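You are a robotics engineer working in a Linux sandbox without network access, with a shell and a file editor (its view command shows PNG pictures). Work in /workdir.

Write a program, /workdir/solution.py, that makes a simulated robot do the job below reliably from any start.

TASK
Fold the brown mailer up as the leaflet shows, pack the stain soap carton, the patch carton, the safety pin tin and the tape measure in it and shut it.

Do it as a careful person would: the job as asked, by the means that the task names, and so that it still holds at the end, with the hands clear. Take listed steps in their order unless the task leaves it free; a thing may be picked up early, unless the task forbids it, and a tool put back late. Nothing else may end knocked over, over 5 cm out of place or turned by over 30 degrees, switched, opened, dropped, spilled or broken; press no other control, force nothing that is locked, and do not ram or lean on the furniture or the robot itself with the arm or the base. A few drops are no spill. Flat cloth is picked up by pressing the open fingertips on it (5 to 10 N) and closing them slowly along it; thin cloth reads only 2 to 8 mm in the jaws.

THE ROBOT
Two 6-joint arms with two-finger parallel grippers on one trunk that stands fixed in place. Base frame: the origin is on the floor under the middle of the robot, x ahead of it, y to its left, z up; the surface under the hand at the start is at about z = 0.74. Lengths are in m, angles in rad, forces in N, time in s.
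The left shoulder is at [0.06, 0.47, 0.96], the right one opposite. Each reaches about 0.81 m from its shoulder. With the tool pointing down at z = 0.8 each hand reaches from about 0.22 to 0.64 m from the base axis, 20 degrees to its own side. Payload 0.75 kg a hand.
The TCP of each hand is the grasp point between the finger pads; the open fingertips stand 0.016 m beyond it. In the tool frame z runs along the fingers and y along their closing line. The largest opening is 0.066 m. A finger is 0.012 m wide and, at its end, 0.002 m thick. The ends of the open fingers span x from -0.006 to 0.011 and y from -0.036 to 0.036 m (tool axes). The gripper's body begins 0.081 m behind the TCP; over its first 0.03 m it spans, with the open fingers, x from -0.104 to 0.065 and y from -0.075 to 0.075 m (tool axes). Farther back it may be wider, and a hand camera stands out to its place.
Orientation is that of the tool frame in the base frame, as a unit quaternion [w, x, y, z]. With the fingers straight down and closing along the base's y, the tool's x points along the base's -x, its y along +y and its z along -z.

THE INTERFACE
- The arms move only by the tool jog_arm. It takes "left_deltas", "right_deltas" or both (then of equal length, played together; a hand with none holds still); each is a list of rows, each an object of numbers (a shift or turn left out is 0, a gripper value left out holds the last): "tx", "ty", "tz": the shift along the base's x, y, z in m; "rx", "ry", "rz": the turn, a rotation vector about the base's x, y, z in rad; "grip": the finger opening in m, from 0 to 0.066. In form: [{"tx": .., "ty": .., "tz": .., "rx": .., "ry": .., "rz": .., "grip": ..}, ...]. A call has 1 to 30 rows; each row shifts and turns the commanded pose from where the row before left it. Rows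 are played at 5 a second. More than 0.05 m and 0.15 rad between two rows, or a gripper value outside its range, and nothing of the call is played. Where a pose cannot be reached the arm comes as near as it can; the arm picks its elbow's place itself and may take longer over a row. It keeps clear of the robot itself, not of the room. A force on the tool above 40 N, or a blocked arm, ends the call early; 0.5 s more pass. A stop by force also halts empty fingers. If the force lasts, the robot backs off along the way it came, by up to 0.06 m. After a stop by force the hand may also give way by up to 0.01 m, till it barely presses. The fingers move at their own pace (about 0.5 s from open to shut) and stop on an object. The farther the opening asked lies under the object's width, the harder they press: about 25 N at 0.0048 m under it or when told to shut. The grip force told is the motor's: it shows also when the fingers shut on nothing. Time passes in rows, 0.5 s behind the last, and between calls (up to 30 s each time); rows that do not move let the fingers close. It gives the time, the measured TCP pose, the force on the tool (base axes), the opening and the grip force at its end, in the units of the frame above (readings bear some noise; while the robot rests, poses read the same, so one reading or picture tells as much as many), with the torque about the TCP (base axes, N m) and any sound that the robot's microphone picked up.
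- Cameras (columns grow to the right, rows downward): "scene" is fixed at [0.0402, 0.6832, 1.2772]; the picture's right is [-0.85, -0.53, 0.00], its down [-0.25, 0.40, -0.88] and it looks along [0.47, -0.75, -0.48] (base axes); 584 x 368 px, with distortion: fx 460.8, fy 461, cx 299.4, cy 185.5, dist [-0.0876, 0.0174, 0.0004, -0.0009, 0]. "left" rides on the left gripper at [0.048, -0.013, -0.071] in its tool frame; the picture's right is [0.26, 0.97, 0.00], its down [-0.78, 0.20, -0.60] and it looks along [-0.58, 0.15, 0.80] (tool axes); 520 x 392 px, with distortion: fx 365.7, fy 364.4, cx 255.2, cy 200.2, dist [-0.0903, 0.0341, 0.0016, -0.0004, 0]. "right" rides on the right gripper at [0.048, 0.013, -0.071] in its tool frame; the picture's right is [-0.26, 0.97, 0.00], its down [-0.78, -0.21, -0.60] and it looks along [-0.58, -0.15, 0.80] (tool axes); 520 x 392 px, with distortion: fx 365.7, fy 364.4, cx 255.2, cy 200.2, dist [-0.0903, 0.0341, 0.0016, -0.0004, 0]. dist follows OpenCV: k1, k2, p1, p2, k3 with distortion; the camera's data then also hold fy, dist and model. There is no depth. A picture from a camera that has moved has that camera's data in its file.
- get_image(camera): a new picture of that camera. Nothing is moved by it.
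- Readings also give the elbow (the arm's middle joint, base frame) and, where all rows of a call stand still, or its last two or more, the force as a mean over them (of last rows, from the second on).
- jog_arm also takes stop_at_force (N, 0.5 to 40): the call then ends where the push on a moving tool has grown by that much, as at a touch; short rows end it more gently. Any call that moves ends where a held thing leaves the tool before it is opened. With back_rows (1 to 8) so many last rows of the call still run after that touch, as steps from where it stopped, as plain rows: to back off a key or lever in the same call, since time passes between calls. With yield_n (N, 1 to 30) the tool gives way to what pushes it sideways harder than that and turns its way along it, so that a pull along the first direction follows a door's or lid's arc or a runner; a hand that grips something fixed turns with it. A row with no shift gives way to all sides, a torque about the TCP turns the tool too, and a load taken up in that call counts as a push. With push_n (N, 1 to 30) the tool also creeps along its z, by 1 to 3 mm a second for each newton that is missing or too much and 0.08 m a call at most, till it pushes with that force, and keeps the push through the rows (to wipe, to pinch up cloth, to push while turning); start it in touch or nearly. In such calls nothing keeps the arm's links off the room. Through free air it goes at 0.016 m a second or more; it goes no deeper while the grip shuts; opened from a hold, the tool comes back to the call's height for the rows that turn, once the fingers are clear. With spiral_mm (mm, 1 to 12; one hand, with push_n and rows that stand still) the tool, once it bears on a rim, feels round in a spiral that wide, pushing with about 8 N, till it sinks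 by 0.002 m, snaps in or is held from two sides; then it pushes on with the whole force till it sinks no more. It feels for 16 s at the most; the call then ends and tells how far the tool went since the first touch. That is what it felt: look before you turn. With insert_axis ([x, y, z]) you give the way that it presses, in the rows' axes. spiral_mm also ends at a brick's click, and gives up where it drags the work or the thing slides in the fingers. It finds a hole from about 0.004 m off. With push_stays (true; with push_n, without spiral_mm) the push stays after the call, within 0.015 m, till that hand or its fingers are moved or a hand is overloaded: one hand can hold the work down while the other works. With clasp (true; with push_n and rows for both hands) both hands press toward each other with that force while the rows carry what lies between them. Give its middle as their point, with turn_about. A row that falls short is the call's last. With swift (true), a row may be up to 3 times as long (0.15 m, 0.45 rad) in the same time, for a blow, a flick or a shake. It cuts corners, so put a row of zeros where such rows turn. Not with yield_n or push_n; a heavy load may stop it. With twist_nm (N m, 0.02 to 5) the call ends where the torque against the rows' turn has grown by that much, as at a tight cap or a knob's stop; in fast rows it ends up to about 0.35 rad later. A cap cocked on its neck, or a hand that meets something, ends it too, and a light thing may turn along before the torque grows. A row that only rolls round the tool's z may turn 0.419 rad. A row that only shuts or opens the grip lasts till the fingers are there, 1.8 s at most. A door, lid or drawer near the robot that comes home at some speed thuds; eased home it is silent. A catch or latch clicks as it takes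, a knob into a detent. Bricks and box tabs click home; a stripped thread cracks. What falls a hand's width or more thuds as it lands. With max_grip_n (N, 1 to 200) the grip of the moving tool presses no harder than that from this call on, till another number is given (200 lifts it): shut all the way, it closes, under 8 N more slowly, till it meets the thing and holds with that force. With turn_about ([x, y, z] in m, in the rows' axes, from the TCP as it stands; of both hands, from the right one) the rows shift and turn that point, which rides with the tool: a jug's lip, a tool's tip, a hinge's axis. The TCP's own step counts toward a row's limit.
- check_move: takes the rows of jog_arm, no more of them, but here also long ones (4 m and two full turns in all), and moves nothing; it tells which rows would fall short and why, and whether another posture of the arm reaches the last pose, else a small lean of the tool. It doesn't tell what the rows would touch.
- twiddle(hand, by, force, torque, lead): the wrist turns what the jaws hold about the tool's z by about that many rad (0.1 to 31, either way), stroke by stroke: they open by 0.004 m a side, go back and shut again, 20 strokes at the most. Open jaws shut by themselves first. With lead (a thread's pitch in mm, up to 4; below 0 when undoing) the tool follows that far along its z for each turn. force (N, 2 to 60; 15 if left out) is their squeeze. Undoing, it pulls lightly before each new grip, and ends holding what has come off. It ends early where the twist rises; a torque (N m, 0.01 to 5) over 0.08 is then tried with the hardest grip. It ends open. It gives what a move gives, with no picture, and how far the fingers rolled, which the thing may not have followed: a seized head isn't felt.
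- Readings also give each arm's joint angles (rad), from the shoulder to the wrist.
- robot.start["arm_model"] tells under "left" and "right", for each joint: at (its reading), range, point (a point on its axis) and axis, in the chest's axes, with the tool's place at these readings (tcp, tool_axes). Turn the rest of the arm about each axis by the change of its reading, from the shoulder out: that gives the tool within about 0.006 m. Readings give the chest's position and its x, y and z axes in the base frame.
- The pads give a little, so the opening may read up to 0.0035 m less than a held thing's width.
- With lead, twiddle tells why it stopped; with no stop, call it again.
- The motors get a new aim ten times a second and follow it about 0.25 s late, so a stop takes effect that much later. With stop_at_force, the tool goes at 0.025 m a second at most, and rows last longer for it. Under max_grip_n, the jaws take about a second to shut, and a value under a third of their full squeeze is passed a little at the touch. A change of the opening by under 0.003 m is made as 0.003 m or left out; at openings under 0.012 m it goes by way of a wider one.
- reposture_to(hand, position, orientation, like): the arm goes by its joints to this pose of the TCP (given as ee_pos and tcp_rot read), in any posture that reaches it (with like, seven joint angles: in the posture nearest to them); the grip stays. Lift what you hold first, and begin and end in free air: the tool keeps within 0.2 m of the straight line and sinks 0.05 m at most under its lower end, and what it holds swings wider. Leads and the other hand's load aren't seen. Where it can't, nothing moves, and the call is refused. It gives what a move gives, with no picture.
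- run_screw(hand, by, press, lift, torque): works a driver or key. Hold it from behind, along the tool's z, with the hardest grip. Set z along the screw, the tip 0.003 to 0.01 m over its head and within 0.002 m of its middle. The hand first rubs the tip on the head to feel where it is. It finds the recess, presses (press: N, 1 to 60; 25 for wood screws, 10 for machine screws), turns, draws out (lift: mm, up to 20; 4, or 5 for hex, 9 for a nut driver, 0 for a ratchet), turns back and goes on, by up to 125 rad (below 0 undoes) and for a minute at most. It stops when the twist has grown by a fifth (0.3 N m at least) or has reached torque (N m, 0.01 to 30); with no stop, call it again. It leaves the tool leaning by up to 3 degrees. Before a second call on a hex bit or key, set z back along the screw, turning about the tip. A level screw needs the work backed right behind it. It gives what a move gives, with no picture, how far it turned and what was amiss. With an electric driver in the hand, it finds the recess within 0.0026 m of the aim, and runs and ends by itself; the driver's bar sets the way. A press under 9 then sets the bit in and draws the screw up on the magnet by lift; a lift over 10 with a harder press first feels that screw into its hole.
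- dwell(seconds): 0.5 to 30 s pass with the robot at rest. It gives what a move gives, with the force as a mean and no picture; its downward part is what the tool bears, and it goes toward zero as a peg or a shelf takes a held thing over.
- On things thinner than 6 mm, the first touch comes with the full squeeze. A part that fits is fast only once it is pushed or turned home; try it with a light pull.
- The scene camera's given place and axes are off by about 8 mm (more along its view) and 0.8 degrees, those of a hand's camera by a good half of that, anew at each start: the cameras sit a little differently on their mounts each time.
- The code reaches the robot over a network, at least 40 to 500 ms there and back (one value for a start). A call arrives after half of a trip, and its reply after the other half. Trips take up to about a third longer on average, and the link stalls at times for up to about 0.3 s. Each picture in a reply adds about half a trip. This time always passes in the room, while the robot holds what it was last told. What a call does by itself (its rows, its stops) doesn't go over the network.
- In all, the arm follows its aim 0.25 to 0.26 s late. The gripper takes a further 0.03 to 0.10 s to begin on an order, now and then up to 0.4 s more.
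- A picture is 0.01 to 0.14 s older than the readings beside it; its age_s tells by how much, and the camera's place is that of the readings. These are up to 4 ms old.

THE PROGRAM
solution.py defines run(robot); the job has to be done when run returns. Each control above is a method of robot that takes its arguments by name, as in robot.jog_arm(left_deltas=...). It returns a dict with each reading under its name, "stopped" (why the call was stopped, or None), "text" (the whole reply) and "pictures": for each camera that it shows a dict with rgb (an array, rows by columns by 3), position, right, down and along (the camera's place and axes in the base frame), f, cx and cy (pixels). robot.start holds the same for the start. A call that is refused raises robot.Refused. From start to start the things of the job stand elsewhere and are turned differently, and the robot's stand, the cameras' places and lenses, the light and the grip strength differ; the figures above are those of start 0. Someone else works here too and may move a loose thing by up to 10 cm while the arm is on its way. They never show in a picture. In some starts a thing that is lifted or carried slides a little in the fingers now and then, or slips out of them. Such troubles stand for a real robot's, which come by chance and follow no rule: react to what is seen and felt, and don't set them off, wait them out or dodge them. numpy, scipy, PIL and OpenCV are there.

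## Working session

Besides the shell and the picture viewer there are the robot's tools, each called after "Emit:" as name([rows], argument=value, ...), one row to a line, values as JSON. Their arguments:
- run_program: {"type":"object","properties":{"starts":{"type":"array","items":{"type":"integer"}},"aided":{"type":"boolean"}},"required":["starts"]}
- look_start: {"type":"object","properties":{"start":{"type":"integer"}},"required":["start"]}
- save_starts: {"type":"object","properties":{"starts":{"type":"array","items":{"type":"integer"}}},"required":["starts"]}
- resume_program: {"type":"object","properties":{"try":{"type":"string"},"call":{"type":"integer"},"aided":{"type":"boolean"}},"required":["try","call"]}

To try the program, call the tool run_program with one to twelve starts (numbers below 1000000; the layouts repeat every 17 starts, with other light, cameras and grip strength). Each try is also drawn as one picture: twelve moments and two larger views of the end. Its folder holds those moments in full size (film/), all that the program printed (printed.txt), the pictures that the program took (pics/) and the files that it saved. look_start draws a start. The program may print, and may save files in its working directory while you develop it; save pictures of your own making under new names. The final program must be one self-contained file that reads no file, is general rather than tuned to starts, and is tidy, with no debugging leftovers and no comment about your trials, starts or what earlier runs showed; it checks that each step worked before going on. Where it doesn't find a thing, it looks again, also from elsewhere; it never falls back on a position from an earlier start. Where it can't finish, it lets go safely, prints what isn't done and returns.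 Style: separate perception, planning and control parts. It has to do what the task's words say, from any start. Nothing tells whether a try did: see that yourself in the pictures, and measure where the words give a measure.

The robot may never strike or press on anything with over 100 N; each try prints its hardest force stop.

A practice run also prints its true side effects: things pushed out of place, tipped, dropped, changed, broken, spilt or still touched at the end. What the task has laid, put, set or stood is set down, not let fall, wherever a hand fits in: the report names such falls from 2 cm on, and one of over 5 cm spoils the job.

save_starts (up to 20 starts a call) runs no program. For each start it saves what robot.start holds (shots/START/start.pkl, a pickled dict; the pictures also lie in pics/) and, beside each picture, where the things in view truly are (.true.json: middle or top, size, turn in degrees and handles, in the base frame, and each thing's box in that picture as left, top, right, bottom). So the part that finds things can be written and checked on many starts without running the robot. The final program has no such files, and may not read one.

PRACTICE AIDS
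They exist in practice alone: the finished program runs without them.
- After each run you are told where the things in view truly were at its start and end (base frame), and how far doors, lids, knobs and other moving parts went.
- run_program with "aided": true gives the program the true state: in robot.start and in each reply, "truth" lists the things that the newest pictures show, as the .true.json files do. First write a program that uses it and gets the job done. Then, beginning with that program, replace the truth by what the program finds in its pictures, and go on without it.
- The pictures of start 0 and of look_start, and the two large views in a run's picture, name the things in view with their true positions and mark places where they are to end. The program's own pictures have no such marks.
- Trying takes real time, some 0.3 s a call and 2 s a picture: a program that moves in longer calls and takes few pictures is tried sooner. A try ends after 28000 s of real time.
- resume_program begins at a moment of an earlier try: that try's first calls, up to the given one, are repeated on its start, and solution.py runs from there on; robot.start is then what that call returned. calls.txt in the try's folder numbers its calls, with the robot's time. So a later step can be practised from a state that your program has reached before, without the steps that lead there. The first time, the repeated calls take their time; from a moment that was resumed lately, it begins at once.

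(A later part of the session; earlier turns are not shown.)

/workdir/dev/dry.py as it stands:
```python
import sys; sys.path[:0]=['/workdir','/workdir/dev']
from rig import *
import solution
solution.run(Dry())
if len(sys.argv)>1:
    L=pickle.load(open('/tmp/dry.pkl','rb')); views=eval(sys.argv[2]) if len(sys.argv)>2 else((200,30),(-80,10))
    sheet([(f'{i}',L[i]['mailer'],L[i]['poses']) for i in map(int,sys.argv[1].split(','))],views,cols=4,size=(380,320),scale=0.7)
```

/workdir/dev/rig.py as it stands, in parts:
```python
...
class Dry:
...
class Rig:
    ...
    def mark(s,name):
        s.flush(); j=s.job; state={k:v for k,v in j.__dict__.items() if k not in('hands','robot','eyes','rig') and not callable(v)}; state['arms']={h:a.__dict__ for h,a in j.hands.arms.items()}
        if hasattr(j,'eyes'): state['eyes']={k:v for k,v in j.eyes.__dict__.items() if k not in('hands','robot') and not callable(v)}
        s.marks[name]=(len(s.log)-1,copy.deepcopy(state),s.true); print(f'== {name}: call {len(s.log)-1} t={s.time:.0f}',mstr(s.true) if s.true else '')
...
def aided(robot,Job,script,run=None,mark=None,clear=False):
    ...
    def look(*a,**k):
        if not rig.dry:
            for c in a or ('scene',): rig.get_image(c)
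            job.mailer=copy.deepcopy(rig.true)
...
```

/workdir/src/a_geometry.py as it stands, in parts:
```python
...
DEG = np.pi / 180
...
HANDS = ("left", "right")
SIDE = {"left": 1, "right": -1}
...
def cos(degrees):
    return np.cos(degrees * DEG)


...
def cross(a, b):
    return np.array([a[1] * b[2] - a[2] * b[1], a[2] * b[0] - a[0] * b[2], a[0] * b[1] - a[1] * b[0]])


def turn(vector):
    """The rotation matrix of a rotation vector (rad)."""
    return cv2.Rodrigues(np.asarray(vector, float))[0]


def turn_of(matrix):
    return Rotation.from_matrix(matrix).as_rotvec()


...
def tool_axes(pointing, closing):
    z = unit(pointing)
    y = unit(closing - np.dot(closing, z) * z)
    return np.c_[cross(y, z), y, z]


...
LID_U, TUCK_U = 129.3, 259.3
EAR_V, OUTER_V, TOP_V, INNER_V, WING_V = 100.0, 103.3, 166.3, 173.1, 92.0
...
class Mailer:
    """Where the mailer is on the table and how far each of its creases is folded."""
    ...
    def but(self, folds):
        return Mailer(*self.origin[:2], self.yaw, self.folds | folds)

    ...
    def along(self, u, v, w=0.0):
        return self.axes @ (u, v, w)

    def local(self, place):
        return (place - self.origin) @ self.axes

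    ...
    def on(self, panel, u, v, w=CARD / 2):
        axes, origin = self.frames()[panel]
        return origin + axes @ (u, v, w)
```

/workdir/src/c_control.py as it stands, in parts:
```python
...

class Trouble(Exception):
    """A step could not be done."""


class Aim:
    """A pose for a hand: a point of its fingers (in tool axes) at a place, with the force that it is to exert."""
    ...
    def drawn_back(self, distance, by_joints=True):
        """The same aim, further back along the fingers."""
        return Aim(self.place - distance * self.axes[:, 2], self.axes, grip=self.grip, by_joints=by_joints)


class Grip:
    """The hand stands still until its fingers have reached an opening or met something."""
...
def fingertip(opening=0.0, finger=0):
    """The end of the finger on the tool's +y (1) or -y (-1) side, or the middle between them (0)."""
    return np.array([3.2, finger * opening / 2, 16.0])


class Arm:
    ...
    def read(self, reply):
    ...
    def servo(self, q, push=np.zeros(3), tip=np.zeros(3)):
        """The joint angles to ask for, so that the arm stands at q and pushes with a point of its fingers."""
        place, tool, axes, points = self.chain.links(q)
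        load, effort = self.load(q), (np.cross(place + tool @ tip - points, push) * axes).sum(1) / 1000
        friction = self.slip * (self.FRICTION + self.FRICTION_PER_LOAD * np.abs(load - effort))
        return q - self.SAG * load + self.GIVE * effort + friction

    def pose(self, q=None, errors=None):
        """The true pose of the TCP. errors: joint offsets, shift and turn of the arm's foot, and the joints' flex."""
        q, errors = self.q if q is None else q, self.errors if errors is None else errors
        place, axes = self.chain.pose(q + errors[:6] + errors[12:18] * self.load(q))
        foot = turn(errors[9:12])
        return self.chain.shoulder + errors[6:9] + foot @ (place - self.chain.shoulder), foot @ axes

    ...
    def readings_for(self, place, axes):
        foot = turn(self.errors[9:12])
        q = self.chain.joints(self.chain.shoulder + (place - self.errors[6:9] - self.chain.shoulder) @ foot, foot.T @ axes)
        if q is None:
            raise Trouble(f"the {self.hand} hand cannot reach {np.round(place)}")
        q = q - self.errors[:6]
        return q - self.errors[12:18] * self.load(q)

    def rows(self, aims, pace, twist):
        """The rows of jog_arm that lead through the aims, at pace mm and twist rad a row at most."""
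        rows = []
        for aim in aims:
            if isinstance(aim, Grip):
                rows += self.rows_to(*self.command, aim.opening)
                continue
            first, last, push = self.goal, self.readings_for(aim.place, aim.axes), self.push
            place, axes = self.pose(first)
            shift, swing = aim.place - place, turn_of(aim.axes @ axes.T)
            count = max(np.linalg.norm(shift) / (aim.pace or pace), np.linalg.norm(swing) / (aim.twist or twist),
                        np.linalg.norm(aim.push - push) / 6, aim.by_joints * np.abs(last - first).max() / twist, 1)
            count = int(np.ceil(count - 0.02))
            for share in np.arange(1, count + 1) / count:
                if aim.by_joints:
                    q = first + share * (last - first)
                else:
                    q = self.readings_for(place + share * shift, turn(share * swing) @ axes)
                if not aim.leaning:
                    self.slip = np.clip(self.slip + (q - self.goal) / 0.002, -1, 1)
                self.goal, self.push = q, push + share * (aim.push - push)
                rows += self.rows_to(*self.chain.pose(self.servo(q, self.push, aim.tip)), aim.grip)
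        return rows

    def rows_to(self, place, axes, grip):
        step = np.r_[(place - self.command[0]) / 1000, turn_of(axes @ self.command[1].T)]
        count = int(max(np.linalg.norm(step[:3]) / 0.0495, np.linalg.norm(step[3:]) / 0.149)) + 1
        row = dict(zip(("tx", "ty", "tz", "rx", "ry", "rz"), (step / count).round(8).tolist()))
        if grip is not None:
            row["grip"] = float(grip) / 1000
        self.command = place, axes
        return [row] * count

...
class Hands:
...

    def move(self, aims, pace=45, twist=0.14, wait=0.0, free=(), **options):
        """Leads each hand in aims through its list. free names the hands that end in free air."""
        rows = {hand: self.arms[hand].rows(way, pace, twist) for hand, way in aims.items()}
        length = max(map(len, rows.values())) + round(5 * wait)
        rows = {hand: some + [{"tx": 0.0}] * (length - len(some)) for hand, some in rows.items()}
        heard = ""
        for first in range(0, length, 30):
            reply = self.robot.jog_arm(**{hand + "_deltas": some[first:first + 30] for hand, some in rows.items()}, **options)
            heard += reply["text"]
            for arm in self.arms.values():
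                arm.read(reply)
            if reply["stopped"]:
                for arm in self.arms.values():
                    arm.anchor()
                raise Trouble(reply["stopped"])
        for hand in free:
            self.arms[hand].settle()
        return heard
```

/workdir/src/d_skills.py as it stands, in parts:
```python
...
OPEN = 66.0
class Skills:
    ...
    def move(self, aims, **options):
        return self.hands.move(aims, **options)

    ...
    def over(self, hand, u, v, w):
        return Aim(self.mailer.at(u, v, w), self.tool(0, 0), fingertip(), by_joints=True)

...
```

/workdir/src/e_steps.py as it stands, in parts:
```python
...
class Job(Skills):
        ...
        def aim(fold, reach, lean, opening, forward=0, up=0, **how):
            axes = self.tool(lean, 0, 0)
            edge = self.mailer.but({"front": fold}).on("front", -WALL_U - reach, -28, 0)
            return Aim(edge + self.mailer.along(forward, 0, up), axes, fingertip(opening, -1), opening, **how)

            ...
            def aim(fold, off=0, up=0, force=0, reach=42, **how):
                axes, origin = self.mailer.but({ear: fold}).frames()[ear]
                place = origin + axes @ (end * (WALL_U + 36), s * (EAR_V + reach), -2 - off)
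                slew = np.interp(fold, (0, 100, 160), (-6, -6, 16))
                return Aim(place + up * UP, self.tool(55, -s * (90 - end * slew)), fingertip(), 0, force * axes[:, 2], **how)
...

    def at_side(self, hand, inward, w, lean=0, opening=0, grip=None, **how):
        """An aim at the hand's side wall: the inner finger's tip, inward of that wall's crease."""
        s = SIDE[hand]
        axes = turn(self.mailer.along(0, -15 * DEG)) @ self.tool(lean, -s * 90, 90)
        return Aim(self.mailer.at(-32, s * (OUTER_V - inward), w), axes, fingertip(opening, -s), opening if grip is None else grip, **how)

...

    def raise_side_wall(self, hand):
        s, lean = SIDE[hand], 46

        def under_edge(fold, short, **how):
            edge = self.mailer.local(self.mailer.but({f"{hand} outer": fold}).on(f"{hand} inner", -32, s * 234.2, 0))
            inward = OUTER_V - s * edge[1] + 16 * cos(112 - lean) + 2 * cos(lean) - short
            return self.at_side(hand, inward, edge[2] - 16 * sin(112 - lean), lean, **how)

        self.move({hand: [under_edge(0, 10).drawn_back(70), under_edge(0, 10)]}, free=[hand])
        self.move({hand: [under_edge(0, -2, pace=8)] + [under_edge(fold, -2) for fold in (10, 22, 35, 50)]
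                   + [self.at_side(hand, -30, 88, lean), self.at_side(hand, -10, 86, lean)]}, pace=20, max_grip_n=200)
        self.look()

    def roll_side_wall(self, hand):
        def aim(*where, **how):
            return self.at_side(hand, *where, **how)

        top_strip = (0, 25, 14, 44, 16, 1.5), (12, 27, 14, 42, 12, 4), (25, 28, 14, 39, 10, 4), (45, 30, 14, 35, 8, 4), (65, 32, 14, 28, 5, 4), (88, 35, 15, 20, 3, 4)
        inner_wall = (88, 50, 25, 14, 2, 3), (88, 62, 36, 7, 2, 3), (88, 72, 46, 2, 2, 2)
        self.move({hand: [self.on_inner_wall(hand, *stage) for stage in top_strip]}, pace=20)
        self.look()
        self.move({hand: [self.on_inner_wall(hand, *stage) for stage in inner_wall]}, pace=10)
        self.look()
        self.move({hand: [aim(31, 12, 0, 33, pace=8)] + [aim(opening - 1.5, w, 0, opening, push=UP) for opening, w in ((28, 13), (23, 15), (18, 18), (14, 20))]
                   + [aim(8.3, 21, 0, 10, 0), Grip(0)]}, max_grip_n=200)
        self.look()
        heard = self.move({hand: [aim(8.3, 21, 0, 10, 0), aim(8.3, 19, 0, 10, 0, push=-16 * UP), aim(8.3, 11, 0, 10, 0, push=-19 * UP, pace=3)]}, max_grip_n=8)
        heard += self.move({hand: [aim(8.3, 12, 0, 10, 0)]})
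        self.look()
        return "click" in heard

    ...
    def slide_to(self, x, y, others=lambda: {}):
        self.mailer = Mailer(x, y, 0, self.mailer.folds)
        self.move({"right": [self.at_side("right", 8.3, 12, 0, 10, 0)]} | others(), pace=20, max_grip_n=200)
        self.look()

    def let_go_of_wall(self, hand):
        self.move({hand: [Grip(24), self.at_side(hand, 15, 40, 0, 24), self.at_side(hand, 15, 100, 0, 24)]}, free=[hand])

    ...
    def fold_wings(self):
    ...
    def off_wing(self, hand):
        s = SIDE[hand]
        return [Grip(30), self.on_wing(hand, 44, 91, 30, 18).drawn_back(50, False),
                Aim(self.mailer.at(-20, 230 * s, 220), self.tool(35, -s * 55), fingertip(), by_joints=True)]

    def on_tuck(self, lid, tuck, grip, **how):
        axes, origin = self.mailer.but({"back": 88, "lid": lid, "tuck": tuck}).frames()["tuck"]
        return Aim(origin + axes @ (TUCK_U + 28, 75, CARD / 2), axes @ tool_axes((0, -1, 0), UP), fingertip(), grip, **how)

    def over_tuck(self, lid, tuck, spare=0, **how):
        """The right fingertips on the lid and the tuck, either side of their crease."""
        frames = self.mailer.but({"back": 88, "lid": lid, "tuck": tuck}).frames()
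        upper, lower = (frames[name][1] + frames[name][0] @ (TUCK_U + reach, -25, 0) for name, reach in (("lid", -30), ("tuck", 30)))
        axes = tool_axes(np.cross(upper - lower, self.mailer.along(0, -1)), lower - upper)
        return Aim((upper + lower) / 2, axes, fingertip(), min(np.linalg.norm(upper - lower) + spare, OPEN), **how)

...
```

Emit:
resume_program(try="038_start0", call=81, aided=true)

```text
start 0: the program ran to its end; ended at 299 s after 55 calls; force stops 0; side effects: kit mailer flap is still touched; picture: runs/048_start0/film.png
truly, at the start (base frame, m): brown mailer middle [0.346, -0.151, 0.741], turned -104.0 degrees; stain soap carton middle [0.353, 0.232, 0.757], turned 0.0 degrees; brown mailer inside top [0.35, -0.152, 0.743], turned -104.0 degrees; patch carton middle [0.475, 0.148, 0.756], turned 0.0 degrees; safety pin tin middle [0.353, 0.148, 0.757], turned -90.0 degrees; tape measure middle [0.477, 0.232, 0.756], turned 0.0 degrees; brown mailer front wall middle [0.251, -0.127, 0.741], turned to 0.0 degrees (shut 90.0, open 0.0); brown mailer left outer wall middle [0.379, -0.02, 0.741], turned to 0.0 degrees (shut 90.0, open 0.0); brown mailer back wall middle [0.441, -0.174, 0.741], turned to -0.0 degrees (shut 90.0, open 0.0); brown mailer left front ear middle [0.283, -0.002, 0.741], turned to -0.0 degrees (shut 90.0, open 0.0); brown mailer left wall top middle [0.387, 0.014, 0.741], turned to 0.0 degrees (shut 90.0, open 0.0); brown mailer left back ear middle [0.471, -0.048, 0.741], turned to 0.0 degrees (shut 90.0, open 0.0); brown mailer left inner wall middle [0.395, 0.047, 0.741], turned to 0.0 degrees (shut 90.0, open 0.0); brown mailer right outer wall middle [0.314, -0.282, 0.741], turned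 to 0.0 degrees (shut 90.0, open 0.0); brown mailer right back ear middle [0.409, -0.3, 0.741], turned to 0.0 degrees (shut 90.0, open 0.0); brown mailer right wall top middle [0.305, -0.316, 0.741], turned to 0.0 degrees (shut 90.0, open 0.0)
truly, at the end (base frame, m): brown mailer middle [0.532, 0.133, 0.83], turned -54.0 degrees; stain soap carton middle [0.353, 0.232, 0.757], turned 0.0 degrees; patch carton middle [0.472, 0.157, 0.756], turned 6.0 degrees; safety pin tin middle [0.353, 0.148, 0.757], turned -90.0 degrees; tape measure middle [0.477, 0.232, 0.756], turned 0.0 degrees; brown mailer tuck flap middle [0.37, 0.012, 0.883], turned to 8.5 degrees (shut 90.0, open 0.0); brown mailer left lid wing middle [0.382, 0.153, 0.887], turned to 51.3 degrees (shut 90.0, open 0.0); brown mailer lid middle [0.444, 0.065, 0.899], turned to 20.1 degrees (shut 90.0, open 0.0); brown mailer right lid wing middle [0.502, -0.012, 0.871], turned to 77.6 degrees (shut 90.0, open 0.0); brown mailer left back ear middle [0.453, 0.206, 0.879], turned to 74.0 degrees (shut 90.0, open 0.0); brown mailer left front ear middle [0.435, 0.198, 0.805], turned to 75.4 degrees (shut 90.0, open 0.0); brown mailer right wall top middle [0.541, 0.015, 0.839], turned to 80.4 degrees (shut 90.0, open 0.0); brown mailer back wall middle [0.521, 0.12, 0.901], turned to 91.1 degrees (shut 90.0, open 0.0); goods board middle [0.415, 0.19, 0.744], turned -90.0 degrees; brown mailer front wall middle [0.492, 0.108, 0.771], turned to 87.6 degrees (shut 90.0, open 0.0); brown mailer left outer wall middle [0.451, 0.241, 0.838], turned to 3.7 degrees (shut 90.0, open 0.0)
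truly, parts that move: brown mailer front wall turns from 90 (shut) to 0 (open) degrees: 0 at the start, 0 to 88.1 on the way, 87.6 at the end; brown mailer left outer wall turns from 90 (shut) to 0 (open) degrees: 0 at the start, 0 to 3.7 on the way, 3.7 at the end; brown mailer back wall turns from 90 (shut) to 0 (open) degrees: -0 at the start, -0 to 91.2 on the way, 91.1 at the end; brown mailer left front ear turns from 90 (shut) to 0 (open) degrees: -0 at the start, -0 to 89.5 on the way, 75.4 at the end; brown mailer left wall top turns from 90 (shut) to 0 (open) degrees: 0 at the start, -0.1 to 1.1 on the way, 1.1 at the end; brown mailer left back ear turns from 90 (shut) to 0 (open) degrees: 0 at the start, 0 to 76.3 on the way, 74 at the end; brown mailer left inner wall turns from 90 (shut) to 0 (open) degrees: 0 at the start, 0 to 38.3 on the way, 38 at the end; brown mailer right outer wall turns from 90 (shut) to 0 (open) degrees: 0 at the start, 0 to 89.9 on the way, 89.6 at the end
False
113 let_go_of_ L -32,102,100 e1,2,-0 F-1,-0,-2 o24 | lfe=76  
114 slide_to L -32,102,100 e-0,0,0 F4,-6,-1 o24 | R -33,-99,13 e0,-0,1 F-2,-4,3 o8 | @356,-106,0.1   
116 let_go_of_ R -31,-101,100 e0,-0,-0 F-0,0,-2 o24 | ri=99  
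== box: call 116 t=250 @355,-105,0.0 F=87 B=88 L=4 lfe=76 lbe=74 lo=3 lt=1 li=38 rfe=90 rbe=90 ro=90 rt=80 ri=99 rw=-1
117 fold_wings L 66,124,155 e-2,-1,-2 F-2,3,0 o40 | R 68,-122,158 e-1,3,2 F1,-0,1 o40 |   
119 fold_wings L 45,89,157 e-0,0,-0 F-4,8,-0 o2 | R 45,-88,157 e1,-1,0 F-3,-4,0 o2 | @352,-107,0.7 tilt4 F=89 B=84 lw=96 rw=97  
121 fold_wings L -19,90,113 e1,-0,6 F0,0,4 o2 | R -18,-91,114 e5,1,6 F2,1,6 o2 | @353,-105,1.1 F=88 B=91 L=39 lw=91 rw=91  
== wings: call 122 t=264 @352,-105,1.2 F=88 B=91 L=39 lfe=76 lbe=74 lo=3 lt=1 li=38 lw=91 rfe=90 rbe=90 ro=90 rt=80 ri=99 rw=91
123 tuck_in L -127,203,148 e-89,94,-27 F0,-1,1 o66 | @351,-105,1.6   
124 tuck_in L -32,103,186 e-1,-2,0 F-1,2,2 o66 | lw=51  
126 tuck_in L -38,71,184 e1,-1,-1 F-2,5,1 o2 | @354,-104,-0.8 tilt1 T=-2 rw=89  
128 tuck_in R -26,-216,218 e3,-57,17 F-3,-1,-1 o66 | @352,-106,0.5 L=37 T=1 rw=87  
129 tuck_in R -31,-166,201 e0,0,1 F-3,-2,-1 o66 |   
131 tuck_in L -125,76,147 e0,1,-1 F-2,2,2 o2 | @445,-106,0.3 tilt105 F=133 B=105 L=21 T=5 rw=78  
== tuck: call 132 t=291 @451,-106,2.4 tilt105 F=132 B=107 L=21 T=5 lfe=76 lbe=74 lo=3 lt=1 li=38 lw=51 rfe=90 rbe=90 ro=90 rt=80 ri=99 rw=78
133 tuck_in R -32,-78,152 e4,-28,5 F1,-7,4 o43 g3 | @437,-70,37.7 tilt81 F=159 B=91 T=20 lw=73  
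135 tuck_in L -132,25,147 e1,0,-0 F0,-3,-4 o10 g2 | @466,86,19.2 tilt76 F=88 T=8 lw=51 ro=94  
, 116))]}, pace=12)
    ~~~~~~~~~^^^^^^^^^^^^^^^^^^^^^^^^^^^^^^^^^^^^^^^^^^^^^^^^^^^^^^^^^^^^^^^^^^^^^^^^^^^^^^^^^^^^^^^^^^^^^^^^^^^^^^^^^^^^^^^^^^^
  File "/workdir/src/d_skills.py", line 14, in move
    return self.hands.move(aims, **options)
           ~~~~~~~~~~~~~~~^^^^^^^^^^^^^^^^^
  File "/workdir/src/c_control.py", line 153, in move
    rows = {hand: self.arms[hand].rows(way, pace, twist) for hand, way in aims.items()}
                  ~~~~~~~~~~~~~~~~~~~~^^^^^^^^^^^^^^^^^^
  File "/workdir/src/c_control.py", line 109, in rows
    first, last, push = self.goal, self.readings_for(aim.place, aim.axes), self.push
                                   ~~~~~~~~~~~~~~~~~^^^^^^^^^^^^^^^^^^^^^
  File "/workdir/src/c_control.py", line 98, in readings_for
    raise Trouble(f"the {self.hand} hand cannot reach {np.round(place)}")
c_control.Trouble: the right hand cannot reach [457.  63. 895.]
```

```bash
cd /workdir && head -19 runs/048_start0/printed.txt | cut -c1-200; ls runs/048_start0/pics | grep png | head -8
```

```text
82 script R -2,-185,71 e-1,-2,-2 F-1,1,-2 o40 |   
83 raise_side R -32,-236,3 e-0,-2,2 F1,-2,2 o0 g11 |   
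84 raise_side R -33,-116,86 e0,-2,0 F0,-3,1 o0 g11 | @381,-205,0.3 tilt2 lfe=76 lbe=76 lo=2 rfe=88 rbe=88 ro=76 rt=4 ri=25  
86 roll_side_ R -32,-95,53 e-2,-1,-1 F-3,-1,2 o28 g1 | @381,-206,0.0 F=87 B=86 lfe=74 lbe=74 lo=1 rfe=90 rbe=90 ro=89 rt=88 ri=39  
88 roll_side_ R -33,-92,23 e-1,1,1 F-2,-1,3 o28 | rt=98 ri=60  
90 roll_side_ R -33,-99,23 e1,0,2 F2,3,-3 o9 | @382,-206,0.6 tilt2 ro=90 rt=71 ri=110  
92 roll_side_ R -32,-99,13 e-2,-1,2 F-4,-0,23 o9 g7 | @381,-208,-0.0 F=88 B=88 lfe=72 lbe=71 rt=80 ri=100  heard: click, click 
93 roll_side_ R -32,-99,13 e-2,-1,1 F-2,-1,0 o9 g6 |   
True
95 let_go_of_ L 4,141,121 e4,2,-2 F3,-4,-3 o3 | @383,-208,0.4 lfe=76 lbe=74  
97 slide_to R -32,-99,14 e2,4,2 F3,3,-2 o9 | @387,-247,-0.0 tilt1 lo=2  
== right side: call 98 t=223 @387,-247,0.0 tilt1 F=88 B=88 L=4 lfe=76 lbe=74 lo=2 li=20 rfe=90 rbe=90 ro=90 rt=80 ri=100 rw=-2
99 raise_side L -34,234,8 e-3,0,2 F-2,2,3 o0 g19 | lo=1  
100 raise_side L -36,115,85 e-2,-1,-1 F-3,4,2 o0 g20 | @388,-249,-0.4 tilt1 lo=2 lt=7 li=38  
102 slide_to L -33,113,85 e-0,-2,-1 F2,-3,-1 o0 g19 | R -32,-99,14 e2,0,2 F-3,-4,7 o8 | @376,-146,0.2   
104 roll_side_ L -31,101,46 e-0,6,-8 F-3,4,1 o27 | lt=1  
106 roll_side_ L -30,98,20 e2,5,-2 F-3,6,2 o30 |   
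108 roll_side_ L -31,100,19 e1,1,-2 F3,-7,-0 o2 | @376,-144,0.1 lfe=90  
110 roll_side_ L -32,101,9 e-0,2,-2 F1,-2,17 o3 g7 | lfe=88  
113_scene.png
117_scene.png
119_scene.png
121_scene.png
123_scene.png
126_scene.png
128_scene.png
130_scene.png
```

```bash
cd /workdir && cat > solution.py <<'E'
import sys; sys.path[:0]=['/workdir/src','/workdir/dev']
from rig import *
from e_steps import *
def script(j,rig):
    hand,s,lean='left',1,46
    m0=copy.deepcopy(j.mailer)
    def under_edge(fold, short, **how):
        j.mailer=m0
        edge = m0.local(m0.but({f"{hand} outer": fold}).on(f"{hand} inner", -32, s * 234.2, 0))
        inward = OUTER_V - s * edge[1] + 16 * cos(112 - lean) + 2 * cos(lean) - short
        return j.at_side(hand, inward, edge[2] - 16 * sin(112 - lean), lean, **how)
    j.move({hand: [under_edge(0, 10).drawn_back(70), under_edge(0, 10)]}, free=[hand]); j.look('left')
    for fold in (0,4,8,13,20,28,38):
        j.move({hand: [under_edge(fold,-2,pace=8 if fold==0 else 20)]}); j.look('left'); m=rig.true
        print('    edge',m.local(m.on('left inner',-32,234.2,0)),[round(m.folds['left '+n]) for n in('outer','top','inner','front ear','back ear')])
def run(robot): aided(robot,Job,script,48,'right side')
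E
```

```text
(no output)
```

Emit:
resume_program(try="048_start0", call=98, aided=true)

```text
start 0: the program ran to its end; ended at 238 s after 16 calls; force stops 0; side effects: kit mailer right side is still touched; kit mailer right inner is still touched; kit mailer left inner is still touched; kit mailer front is still touched; picture: runs/049_start0/film.png
truly, at the start (base frame, m): brown mailer middle [0.346, -0.151, 0.741], turned -104.0 degrees; stain soap carton middle [0.353, 0.232, 0.757], turned 0.0 degrees; brown mailer inside top [0.35, -0.152, 0.743], turned -104.0 degrees; patch carton middle [0.475, 0.148, 0.756], turned 0.0 degrees; safety pin tin middle [0.353, 0.148, 0.757], turned -90.0 degrees; tape measure middle [0.477, 0.232, 0.756], turned 0.0 degrees; brown mailer front wall middle [0.251, -0.127, 0.741], turned to 0.0 degrees (shut 90.0, open 0.0); brown mailer left outer wall middle [0.379, -0.02, 0.741], turned to 0.0 degrees (shut 90.0, open 0.0); brown mailer back wall middle [0.441, -0.174, 0.741], turned to -0.0 degrees (shut 90.0, open 0.0); brown mailer left front ear middle [0.283, -0.002, 0.741], turned to -0.0 degrees (shut 90.0, open 0.0); brown mailer left wall top middle [0.387, 0.014, 0.741], turned to 0.0 degrees (shut 90.0, open 0.0); brown mailer left back ear middle [0.471, -0.048, 0.741], turned to 0.0 degrees (shut 90.0, open 0.0); brown mailer left inner wall middle [0.395, 0.047, 0.741], turned to 0.0 degrees (shut 90.0, open 0.0); brown mailer right outer wall middle [0.314, -0.282, 0.741], turned to 0.0 degrees (shut 90.0, open 0.0); brown mailer right back ear middle [0.409, -0.3, 0.741], turned to 0.0 degrees (shut 90.0, open 0.0); brown mailer right wall top middle [0.305, -0.316, 0.741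], turned to 0.0 degrees (shut 90.0, open 0.0)
truly, at the end (base frame, m): brown mailer middle [0.387, -0.25, 0.743], turned -91.0 degrees; stain soap carton middle [0.353, 0.232, 0.757], turned 0.0 degrees; patch carton middle [0.475, 0.148, 0.756], turned 0.0 degrees; safety pin tin middle [0.353, 0.148, 0.757], turned -90.0 degrees; tape measure middle [0.477, 0.232, 0.756], turned 0.0 degrees; brown mailer right front ear middle [0.349, -0.35, 0.773], turned to 89.6 degrees (shut 90.0, open 0.0); brown mailer right outer wall middle [0.386, -0.353, 0.774], turned to 89.9 degrees (shut 90.0, open 0.0); brown mailer right inner wall middle [0.386, -0.347, 0.775], turned to 100.1 degrees (shut 90.0, open 0.0); brown mailer right wall top middle [0.386, -0.35, 0.806], turned to 80.3 degrees (shut 90.0, open 0.0); brown mailer left inner wall middle [0.389, -0.071, 0.796], turned to 41.5 degrees (shut 90.0, open 0.0); brown mailer right back ear middle [0.424, -0.351, 0.774], turned to 89.6 degrees (shut 90.0, open 0.0); brown mailer left outer wall middle [0.389, -0.116, 0.754], turned to 17.7 degrees (shut 90.0, open 0.0); brown mailer front wall middle [0.32, -0.25, 0.774], turned to 88.0 degrees (shut 90.0, open 0.0); brown mailer left front ear middle [0.35, -0.143, 0.775], turned to 76.0 degrees (shut 90.0, open 0.0); brown mailer left back ear middle [0.427, -0.143, 0.775], turned to 74.5 degrees (shut 90.0, open 0.0); brown mailer left lid wing middle [0.455, -0.136, 0.874], turned to -0.3 degrees (shut 90.0, open 0.0)
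truly, parts that move: brown mailer front wall turns from 90 (shut) to 0 (open) degrees: 0 at the start, 0 to 88.1 on the way, 88 at the end; brown mailer left outer wall turns from 90 (shut) to 0 (open) degrees: 0 at the start, 0 to 17.7 on the way, 17.7 at the end; brown mailer back wall turns from 90 (shut) to 0 (open) degrees: -0 at the start, -0 to -0 on the way, -0 at the end; brown mailer left front ear turns from 90 (shut) to 0 (open) degrees: -0 at the start, -0 to 76.5 on the way, 76 at the end; brown mailer left wall top turns from 90 (shut) to 0 (open) degrees: 0 at the start, -0.1 to 11.8 on the way, 11.8 at the end; brown mailer left back ear turns from 90 (shut) to 0 (open) degrees: 0 at the start, 0 to 76.3 on the way, 74.5 at the end; brown mailer left inner wall turns from 90 (shut) to 0 (open) degrees: 0 at the start, 0 to 41.5 on the way, 41.5 at the end; brown mailer right outer wall turns from 90 (shut) to 0 (open) degrees: 0 at the start, 0 to 89.9 on the way, 89.9 at the end
99 script L -34,234,8 e-3,0,2 F-2,2,2 o0 g20 | lo=1  
101 script L -31,226,5 e2,3,-2 F-2,7,3 o0 g19 | @387,-249,-0.0   
    edge [-32.  231.   21.2] [0, 0, 20, 76, 74]
103 script L -31,224,13 e1,2,-2 F1,2,-2 o0 g19 | lo=2 lt=2 li=22  
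    edge [-32.  228.4  30.2] [2, 2, 22, 76, 74]
105 script L -31,222,22 e1,2,-2 F1,1,-4 o0 g20 | lo=5  
    edge [-32.  226.1  37.9] [5, 2, 23, 76, 74]
107 script L -31,217,32 e1,1,-2 F-1,0,-3 o0 g20 | lo=8 lt=4 li=26  
    edge [-32.  221.5  47.5] [8, 4, 26, 76, 74]
109 script L -31,211,47 e1,2,-1 F0,0,-3 o0 g19 | lo=11 lt=6 li=30  
    edge [-32.  214.3  59.3] [11, 6, 30, 76, 74]
111 script L -32,202,61 e1,2,-3 F1,1,-4 o0 g19 | lo=15 lt=8 li=33  
    edge [-32.  205.5  70.8] [15, 8, 33, 76, 74]
113 script L -31,188,75 e3,3,-6 F-1,1,-2 o0 g19 | tilt1 lo=18 lt=12 li=42  
    edge [-32.  190.5  81.3] [18, 12, 42, 76, 74]
```

```bash
cd /workdir
python3 - <<'E'
s=open('src/c_control.py').read()
i=s.index("    def rows(self, aims, pace, twist):"); k=s.index("    def rows_to(")
s=s[:i]+'''    def steps(self, aim, pace, twist):
        """How many rows it takes to reach an aim, at pace mm and twist rad a row at most."""
        if isinstance(aim, Grip):
            return 1
        place, axes = self.pose(self.goal)
        joints = np.abs(self.readings_for(aim.place, aim.axes) - self.goal).max() if aim.by_joints else 0
        count = max(np.linalg.norm(aim.place - place) / (aim.pace or pace), np.linalg.norm(aim.push - self.push) / 6,
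                    max(np.linalg.norm(turn_of(aim.axes @ axes.T)), joints) / (aim.twist or twist), 1)
        return int(np.ceil(count - 0.02))

    def rows(self, aim, count):
        """The rows of jog_arm that lead to an aim."""
        if isinstance(aim, Grip):
            return self.rows_to(*self.command, aim.opening) + [STILL] * (count - 1)
        first, last, push, rows = self.goal, self.readings_for(aim.place, aim.axes), self.push, []
        place, axes = self.pose(first)
        shift, swing = aim.place - place, turn_of(aim.axes @ axes.T)
        for share in np.arange(1, count + 1) / count:
            if aim.by_joints:
                q = first + share * (last - first)
            else:
                q = self.readings_for(place + share * shift, turn(share * swing) @ axes)
            if not aim.leaning:
                self.slip = np.clip(self.slip + (q - self.goal) / 0.002, -1, 1)
            self.goal, self.push = q, push + share * (aim.push - push)
            rows += self.rows_to(*self.chain.pose(self.servo(q, self.push, aim.tip)), aim.grip)
        return rows

'''+s[k:]
old=s[s.index("    def move(self, aims, pace=45"):s.index('        heard = ""')]
new='''    def move(self, aims, pace=45, twist=0.14, wait=0.0, free=(), together=False, **options):
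        """Leads each hand in aims through its list, in step with the other if together. free names the hands
        that end in free air. Gives the text of the replies."""
        rows = {hand: [] for hand in aims}
        for stage in range(max(map(len, aims.values()))):
            counts = {hand: self.arms[hand].steps(way[stage], pace, twist) for hand, way in aims.items() if stage < len(way)}
            for hand, count in counts.items():
                rows[hand] += self.arms[hand].rows(aims[hand][stage], max(counts.values()) if together else count)
        length = max(map(len, rows.values())) + round(5 * wait)
        rows = {hand: some + [STILL] * (length - len(some)) for hand, some in rows.items()}
'''
s=s.replace(old,new).replace('class Trouble(Exception):','STILL = {"tx": 0.0}\n\n\nclass Trouble(Exception):')
open('src/c_control.py','w').write(s)

s=open('src/e_steps.py').read()
s=s.replace('''    def at_side(self, hand, inward, w, lean=0, opening=0, grip=None, **how):
        """An aim at the hand's side wall: the inner finger's tip, inward of that wall's crease."""''','''    def at_side(self, hand, inward, w, lean=0, opening=0, grip=None, finger=1, **how):
        """An aim at the hand's side wall: the inner (1) or outer (-1) finger's tip, inward of that wall's crease."""''').replace("axes, fingertip(opening, -s), opening if grip is None else grip, **how)","axes, fingertip(opening, -s * finger), opening if grip is None else grip, **how)")
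i=s.index("    def raise_side_wall"); k=s.index("    def roll_side_wall")
s=s[:i]+'''    def raise_side_wall(self, hand):
        """The outer finger's pad gets under the flap's edge and lifts it; then the shut fingers take over."""
        s = SIDE[hand]

        def under(fold, reach, lean, down_the_pad=0, short=0, **how):
            _, v, w = self.mailer.local(self.mailer.but({f"{hand} outer": fold}).on(f"{hand} inner", -32, s * (INNER_V + reach), 0))
            down = min(down_the_pad * cos(lean), w - 3)
            return self.at_side(hand, OUTER_V - s * v + down * np.tan(lean * DEG) - short, w - down, lean, OPEN, finger=-1, **how)

        self.move({hand: [under(0, 61, 36, 30, 20).drawn_back(70), under(0, 61, 36, 30, 20)]}, free=[hand])
        self.move({hand: [under(0, 61, 36, 30, -2, pace=8), under(8, 61, 37, 26, -2), under(18, 61, 39, 28, -2), under(35, 34, 43),
                          under(55, 26, 48), under(72, 18, 50), under(88, 14, 52)]}, pace=18, max_grip_n=200)
        self.look()
        self.move({hand: [self.at_side(hand, -45, 80, 50, OPEN, finger=-1), self.at_side(hand, -105, 95, 50, OPEN, finger=-1),
                          self.at_side(hand, -95, 75, 50), self.at_side(hand, -60, 70, 50), self.at_side(hand, -30, 78, 48, pace=20), self.at_side(hand, -10, 82, 46, pace=20)]}, pace=30)
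        self.look()

'''+s[k:]
i=s.index("    def over_tuck")
s=s[:i]+'''    def over_tuck(self, lid, tuck, off=0, force=0, **how):
        """The right fingertips on the lid and the tuck, either side of their crease."""
        frames = self.mailer.but({"back": 90, "lid": lid, "tuck": tuck}).frames()
        upper, lower = (frames[name][1] + frames[name][0] @ (TUCK_U + reach, -25, 0) for name, reach in (("lid", -31), ("tuck", 31)))
        axes = tool_axes(np.cross(upper - lower, self.mailer.along(0, -1)), lower - upper)
        return Aim((upper + lower) / 2 - off * axes[:, 2], axes, fingertip(), np.linalg.norm(upper - lower) - 2, force * axes[:, 2], **how)

    def tuck_in(self):
        self.move({"left": self.off_wing("left") + [self.on_tuck(42, 0, OPEN).drawn_back(110), self.on_tuck(42, 0, OPEN).drawn_back(30, False)]}, free=["left"])
        self.look()
        self.move({"left": [self.on_tuck(41, 0, 50, pace=15), Grip(0)]})
        self.look()
        self.move({"right": self.off_wing("right") + [self.over_tuck(41, 0, 60, by_joints=True), self.over_tuck(41, 0, 10)]}, free=["right"])
        self.look()
        self.rig.mark("tuck")
        for stages in (0, 25, 50), (75, 95):
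            self.move({"left": [self.on_tuck(41, tuck, 0) for tuck in stages], "right": [self.over_tuck(41, tuck, force=3) for tuck in stages]}, pace=8, twist=0.12, together=True)
            self.look()
        self.move({"right": [self.over_tuck(41, 98)],
                   "left": [Grip(10), self.on_tuck(41, 95, 10).drawn_back(30, False), self.on_tuck(41, 95, 10).drawn_back(90, False)]}, free=["left"])
        self.look()
        self.move({"right": [self.over_tuck(lid, tuck) for lid, tuck in ((44, 106), (48, 116), (55, 116), (63, 116))]}, pace=12)
        self.look()
        self.move({"right": [self.over_tuck(lid, tuck) for lid, tuck in ((70, 116), (77, 112))]}, pace=12)
        self.look()
        self.rig.mark("tucked")
'''
s=s.replace('self.mailer.but({"back": 88, "lid": lid, "tuck": tuck}).frames()["tuck"]','self.mailer.but({"back": 90, "lid": lid, "tuck": tuck}).frames()["tuck"]')
open('src/e_steps.py','w').write(s)
E
cat > solution.py <<'E'
import sys; sys.path[:0]=['/workdir/src','/workdir/dev']
from rig import *
from e_steps import *
def script(j,rig):
    j.raise_side_wall('left')
    j.slide_to(375,-145,lambda:{'left':[j.at_side('left',-10,82,46)]})
    if not j.roll_side_wall('left') and not rig.dry: return
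    j.let_go_of_wall('left')
    j.slide_to(355,-105,lambda:{'left':[j.at_side('left',15,100,0,24)]})
    j.let_go_of_wall('right')
    if rig.dry: j.mailer.folds.update({f'{h} {n}':a for h in HANDS for n,a in(('outer',90),('top',80),('inner',100),('front ear',90),('back ear',90))})
    rig.mark('box')
    j.fold_wings()
    if rig.dry: j.mailer.folds.update({'lid':40,'left wing':87,'right wing':87})
    rig.mark('wings')
    j.tuck_in()
def run(robot): aided(robot,Job,script,48,'right side')
E
python3 dev/dry.py | cut -c1-180
```

```text
99 raise_side L -37,211,22 o66 | tilt1   
100 raise_side L -39,83,110 o66 | tilt1  r.fing+1~ri:-3@0 l.fing+1~li:-4@3 
101 raise_side L -32,113,82 o0 | tilt1  r.fing+1~ri:-3@0 
102 slide_to L -32,113,82 o0 | R -32,-100,12 o0 | @375,-145,0.0  l.d405~L:1@0 l.d405~T:3@0 l.d405~lw:-3@0 r.fing+1~rfe:-9@4 r.fing+1~ro:-12@4 r.fing+1~rt:-12@4 r.fing+1~ri:-8@4 r.f
103 roll_side_ L -31,96,54 o27 |  r.fing-1~ro:-4@0 r.fing+1~ri:-4@0 
104 roll_side_ L -32,93,22 o28 |  r.fing-1~ro:-4@0 r.fing+1~ri:-4@0 l.fing+1~lfe:-3@5 
105 roll_side_ L -32,100,21 o0 |  l.fing+1~lfe:-8@6 r.fing-1~ro:-4@0 r.fing+1~ri:-4@0 
106 roll_side_ L -32,100,11 o0 |  l.fing+1~lfe:-8@0 r.fing-1~ro:-4@0 r.fing+1~ri:-4@0 
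107 roll_side_ L -32,100,12 o0 |  l.fing+1~lfe:-7@3 r.fing-1~ro:-4@0 r.fing+1~ri:-4@0 
108 let_go_of_ L -32,100,100 o24 |  r.fing-1~ro:-4@0 r.fing+1~ri:-4@0 
109 slide_to L -32,100,100 o24 | R -32,-100,12 o0 | @355,-105,0.0  l.d405~T:1@0 r.fing+1~ro:-8@1 r.fing+1~rt:-11@1 r.fing+1~rfe:-11@1 r.fing+1~ri:-11@1 r.fing-1~ro:-3@2 
110 let_go_of_ R -32,-100,100 o24 |   
== box: call 110 t=30 @387,-247,0.0 tilt1 F=88 B=88 L=4 lfe=76 lbe=74 lo=2 li=20 rfe=90 rbe=90 ro=90 rt=80 ri=100 rw=-2
111 fold_wings L 66,125,156 o40 | R 66,-125,156 o40 | lfe=90 lbe=90 lo=90 lt=80 li=100  
112 fold_wings L 41,88,157 o0 | R 41,-88,157 o0 |  l.fing+1~lw:-6@6 r.fing-1~rw:-6@5 
113 fold_wings L -21,91,108 o0 | R -21,-91,108 o0 |   
== wings: call 113 t=42 @387,-247,0.0 tilt1 F=88 B=88 L=4 lfe=76 lbe=74 lo=2 li=20 rfe=90 rbe=90 ro=90 rt=80 ri=100 rw=-2
114 tuck_in L -39,105,182 o66 | L=40 lw=87 rw=87 r.fing-1~rw:-4@0 
115 tuck_in L -39,105,182 o66 |  r.fing-1~rw:-4@0 
116 tuck_in L -37,75,184 o0 |  r.fing-1~rw:-4@0 
^^^^^^^^^^^^^^^^^^^^^^^^^^^^^^^^^^^^^^^^^^^^^^^^^^^^^^^^^^^^^^^^^^^^^^^^^^^^^^^^^^^^^^^^^^^^^^^^^^^^^
  File "/workdir/src/d_skills.py", line 14, in move
    return self.hands.move(aims, **options)
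           ~~~~~~~~~~~~~~~^^^^^^^^^^^^^^^^^
  File "/workdir/src/c_control.py", line 163, in move
    counts = {hand: self.arms[hand].steps(way[stage], pace, twist) for hand, way in aims.items() if stage < len(way)}
                    ~~~~~~~~~~~~~~~~~~~~~^^^^^^^^^^^^^^^^^^^^^^^^^
  File "/workdir/src/c_control.py", line 110, in steps
    joints = np.abs(self.readings_for(aim.place, aim.axes) - self.goal).max() if aim.by_joints else 0
                    ~~~~~~~~~~~~~~~~~^^^^^^^^^^^^^^^^^^^^^
  File "/workdir/src/c_control.py", line 101, in readings_for
    raise Trouble(f"the {self.hand} hand cannot reach {np.round(place)}")
c_control.Trouble: the right hand cannot reach [ 395. -127.  953.]
```

```bash
cd /workdir && python3 - <<'E'
s=open('src/e_steps.py').read()
s=s.replace("axes = tool_axes(np.cross(upper - lower, self.mailer.along(0, -1)), lower - upper)","axes = tool_axes(np.cross(upper - lower, self.mailer.along(0, -1)), lower - upper) @ turn([0, -16 * DEG, 0])")
s=s.replace("self.over_tuck(41, 0, 60, by_joints=True)","self.over_tuck(41, 0, 45, by_joints=True)")
open('src/e_steps.py','w').write(s)
E
python3 dev/dry.py | cut -c1-180 | tail -12; python3 - <<'E'
import sys; sys.path[:0]=['/workdir/src','/workdir/dev']
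from rig import *
from e_steps import *
j=Job(Dry()); j.mailer=Mailer(355,-105,0); print(j.over_tuck(41,0).axes[:,2].round(2)*10)
E
```

```text
114 tuck_in L -39,105,182 o66 | L=40 lw=87 rw=87 r.fing-1~rw:-4@0 
115 tuck_in L -39,105,182 o66 |  r.fing-1~rw:-4@0 
116 tuck_in L -37,75,184 o0 |  r.fing-1~rw:-4@0 
117 tuck_in R -10,-28,170 o30 |   
118 tuck_in R -10,-28,170 o60 |   
== tuck: call 118 t=63 @387,-247,0.0 tilt1 F=88 B=88 L=4 lfe=76 lbe=74 lo=2 li=20 rfe=90 rbe=90 ro=90 rt=80 ri=100 rw=-2
119 tuck_in L -47,75,162 o0 | R -24,-25,152 o55 |  r.fing+1~T:-9@9 r.fing-1~L:-3@3 
120 tuck_in L -38,75,142 o0 | R -19,-25,141 o42 |  r.fing+1~T:-13@2 r.fing-1~L:-4@5 r.cam~T:3@6 
121 tuck_in L -38,165,142 o10 | R -19,-25,140 o41 |  l.fing+1~lw:-3@0 r.fing-1~L:-3@0 r.fing+1~T:-6@0 r.cam~T:2@0 
122 tuck_in R -36,-25,101 o33 |  r.fing-1~L:-7@3 r.cam~T:-11@1 r.rail~T:-11@6 r.body~T:-6@4 r.fing-1~T:-13@4 
123 tuck_in R -43,-25,75 o35 |  r.rail~T:-12@0 r.rail~beam:10@3 
== tucked: call 123 t=74 @387,-247,0.0 tilt1 F=88 B=88 L=4 lfe=76 lbe=74 lo=2 li=20 rfe=90 rbe=90 ro=90 rt=80 ri=100 rw=-2
[-7.3  2.8 -6.3]
```

Emit:
resume_program(try="048_start0", call=98, aided=true)

```text
start 0: the program ran to its end; ended at 251 s after 16 calls; force stops 0; side effects: kit mailer left front ear is still touched; kit mailer right side is still touched; kit mailer right inner is still touched; kit mailer front is still touched; picture: runs/050_start0/film.png
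truly, at the start (base frame, m): brown mailer middle [0.346, -0.151, 0.741], turned -104.0 degrees; stain soap carton middle [0.353, 0.232, 0.757], turned 0.0 degrees; brown mailer inside top [0.35, -0.152, 0.743], turned -104.0 degrees; patch carton middle [0.475, 0.148, 0.756], turned 0.0 degrees; safety pin tin middle [0.353, 0.148, 0.757], turned -90.0 degrees; tape measure middle [0.477, 0.232, 0.756], turned 0.0 degrees; brown mailer front wall middle [0.251, -0.127, 0.741], turned to 0.0 degrees (shut 90.0, open 0.0); brown mailer left outer wall middle [0.379, -0.02, 0.741], turned to 0.0 degrees (shut 90.0, open 0.0); brown mailer back wall middle [0.441, -0.174, 0.741], turned to -0.0 degrees (shut 90.0, open 0.0); brown mailer left front ear middle [0.283, -0.002, 0.741], turned to -0.0 degrees (shut 90.0, open 0.0); brown mailer left wall top middle [0.387, 0.014, 0.741], turned to 0.0 degrees (shut 90.0, open 0.0); brown mailer left back ear middle [0.471, -0.048, 0.741], turned to 0.0 degrees (shut 90.0, open 0.0); brown mailer left inner wall middle [0.395, 0.047, 0.741], turned to 0.0 degrees (shut 90.0, open 0.0); brown mailer right outer wall middle [0.314, -0.282, 0.741], turned to 0.0 degrees (shut 90.0, open 0.0); brown mailer right back ear middle [0.409, -0.3, 0.741], turned to 0.0 degrees (shut 90.0, open 0.0); brown mailer right wall top middle [0.305, -0.316, 0.741], turned to 0.0 degrees (shut 90.0, open 0.0)
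truly, at the end (base frame, m): brown mailer middle [0.375, -0.144, 0.742], turned -90.0 degrees; stain soap carton middle [0.353, 0.232, 0.757], turned 0.0 degrees; patch carton middle [0.475, 0.148, 0.756], turned 0.0 degrees; safety pin tin middle [0.353, 0.148, 0.757], turned -90.0 degrees; tape measure middle [0.477, 0.232, 0.756], turned 0.0 degrees; brown mailer right front ear middle [0.337, -0.244, 0.773], turned to 89.6 degrees (shut 90.0, open 0.0); brown mailer left front ear middle [0.337, -0.043, 0.773], turned to 87.5 degrees (shut 90.0, open 0.0); brown mailer right outer wall middle [0.375, -0.248, 0.773], turned to 89.8 degrees (shut 90.0, open 0.0); brown mailer right inner wall middle [0.375, -0.241, 0.775], turned to 100.2 degrees (shut 90.0, open 0.0); brown mailer right wall top middle [0.375, -0.244, 0.805], turned to 80.1 degrees (shut 90.0, open 0.0); brown mailer left outer wall middle [0.375, -0.009, 0.744], turned to 3.9 degrees (shut 90.0, open 0.0); brown mailer right back ear middle [0.413, -0.244, 0.773], turned to 89.6 degrees (shut 90.0, open 0.0); brown mailer left back ear middle [0.415, -0.036, 0.773], turned to 74.2 degrees (shut 90.0, open 0.0); brown mailer left inner wall middle [0.376, 0.049, 0.77], turned to 39.3 degrees (shut 90.0, open 0.0); brown mailer front wall middle [0.307, -0.144, 0.773], turned to 87.5 degrees (shut 90.0, open 0.0); brown mailer back wall middle [0.443, -0.144, 0.773], turned to 87.2 degrees (shut 90.0, open 0.0)
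truly, parts that move: brown mailer front wall turns from 90 (shut) to 0 (open) degrees: 0 at the start, 0 to 88.1 on the way, 87.5 at the end; brown mailer left outer wall turns from 90 (shut) to 0 (open) degrees: 0 at the start, 0 to 3.9 on the way, 3.9 at the end; brown mailer back wall turns from 90 (shut) to 0 (open) degrees: -0 at the start, -0 to 87.8 on the way, 87.2 at the end; brown mailer left front ear turns from 90 (shut) to 0 (open) degrees: -0 at the start, -0 to 89.6 on the way, 87.5 at the end; brown mailer left wall top turns from 90 (shut) to 0 (open) degrees: 0 at the start, -0.1 to 5.7 on the way, 5.7 at the end; brown mailer left back ear turns from 90 (shut) to 0 (open) degrees: 0 at the start, 0 to 74.3 on the way, 74.2 at the end; brown mailer left inner wall turns from 90 (shut) to 0 (open) degrees: 0 at the start, 0 to 39.3 on the way, 39.3 at the end; brown mailer right outer wall turns from 90 (shut) to 0 (open) degrees: 0 at the start, 0 to 90.2 on the way, 89.8 at the end
99 raise_side L -36,211,21 e1,-1,-1 F-2,3,2 o66 | lo=1  
100 raise_side L -43,86,110 e-2,-0,-0 F-3,5,2 o66 | @388,-251,-0.7 tilt1 F=87 B=87 lo=4 lt=6 li=39  
102 raise_side L -33,115,83 e-2,2,1 F-2,4,1 o0 g18 | lt=8  
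104 slide_to L -32,114,83 e0,-1,1 F2,-3,-2 o0 g19 | R -32,-99,13 e-0,-1,1 F-2,-3,4 o8 | @375,-147,-0.0 lt=6  
106 roll_side_ L -32,103,47 e-1,7,-7 F-2,4,0 o28 |   
108 roll_side_ L -31,98,20 e1,5,-2 F-3,6,1 o28 | lt=6  
110 roll_side_ L -32,100,21 e-0,1,0 F4,-8,-1 o2 | @375,-145,-0.1 lfe=90 lt=7  
112 roll_side_ L -34,101,10 e-2,1,-1 F0,0,18 o3 g7 | lfe=88 lt=5  
113 roll_side_ L -33,101,11 e-1,1,-1 F-1,0,-1 o3 g6 |
```

```bash
cd /workdir
python3 - <<'E'
s=open('src/e_steps.py').read()
i=s.index("        def under(fold, reach"); k=s.index("        self.move({hand: [self.at_side(hand, -45, 80")
s=s[:i]+'''        def aim(inward, w, lean, **how):
            return self.at_side(hand, inward, w, lean, OPEN, finger=-1, **how)

        def under_outer(fold, lean, force):
            push = self.mailer.along(0, -s * force * sin(fold), force * cos(fold))
            return aim(-57 * cos(fold) - 2 * sin(fold), 1.5 + 57 * sin(fold) - 2 * cos(fold), lean, push=push)

        _, v, w = self.mailer.local(self.mailer.on(f"{hand} inner", -32, s * 234.2, 0))
        edge, touch = OUTER_V - s * v, OUTER_V - s * v + 0.72 * (w - 3)
        self.move({hand: [aim(edge - 8, 3, 36).drawn_back(70), aim(edge - 8, 3, 36)]}, free=[hand])
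        self.move({hand: [aim(touch + 2, 3, 36, pace=10), aim(touch + 10, 14, 39), aim(touch + 22, 20, 43), aim(-80, 14, 46)]}, pace=14, max_grip_n=200)
        self.look("left")
        self.move({hand: [aim(-62, 8, 48), under_outer(10, 48, 2)]}, pace=12)
        self.look("left")
        self.move({hand: [under_outer(fold, 48, 3) for fold in (20, 35)]}, pace=12)
        self.look("left")
        self.move({hand: [under_outer(fold, 50, 2) for fold in (50, 70, 88)]}, pace=18)
        self.look()
'''+s[k:]
s=s.replace("self.at_side(hand, -45, 80, 50, OPEN, finger=-1), self.at_side(hand, -105, 95, 50, OPEN, finger=-1),","aim(-40, 62, 50), aim(-105, 95, 50),")
open('src/e_steps.py','w').write(s)
E
python3 dev/dry.py | cut -c1-150 | head -7
```

```text
99 raise_side L -37,212,22 o66 | tilt1   
100 raise_side L -38,160,37 o66 | tilt1  r.fing+1~ri:-3@0 l.fing+1~li:-5@3 
101 raise_side L -38,138,33 o66 | tilt1  r.fing+1~ri:-3@0 l.fing+1~li:-4@1 
102 raise_side L -38,129,56 o66 | tilt1  r.fing+1~ri:-3@0 
103 raise_side L -39,86,83 o66 | tilt1  r.fing+1~ri:-3@0 
104 raise_side L -32,113,82 o0 | tilt1  r.fing+1~ri:-3@0 
105 slide_to L -32,113,82 o0 | R -32,-100,12 o0 | @375,-145,0.0  l.d405~L:1@0 l.d405~T:3@0 l.d405~lw:-3@0 r.fing+1~rfe:-9@4 r.fing+1~ro:-12@4 r.fing+1
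```

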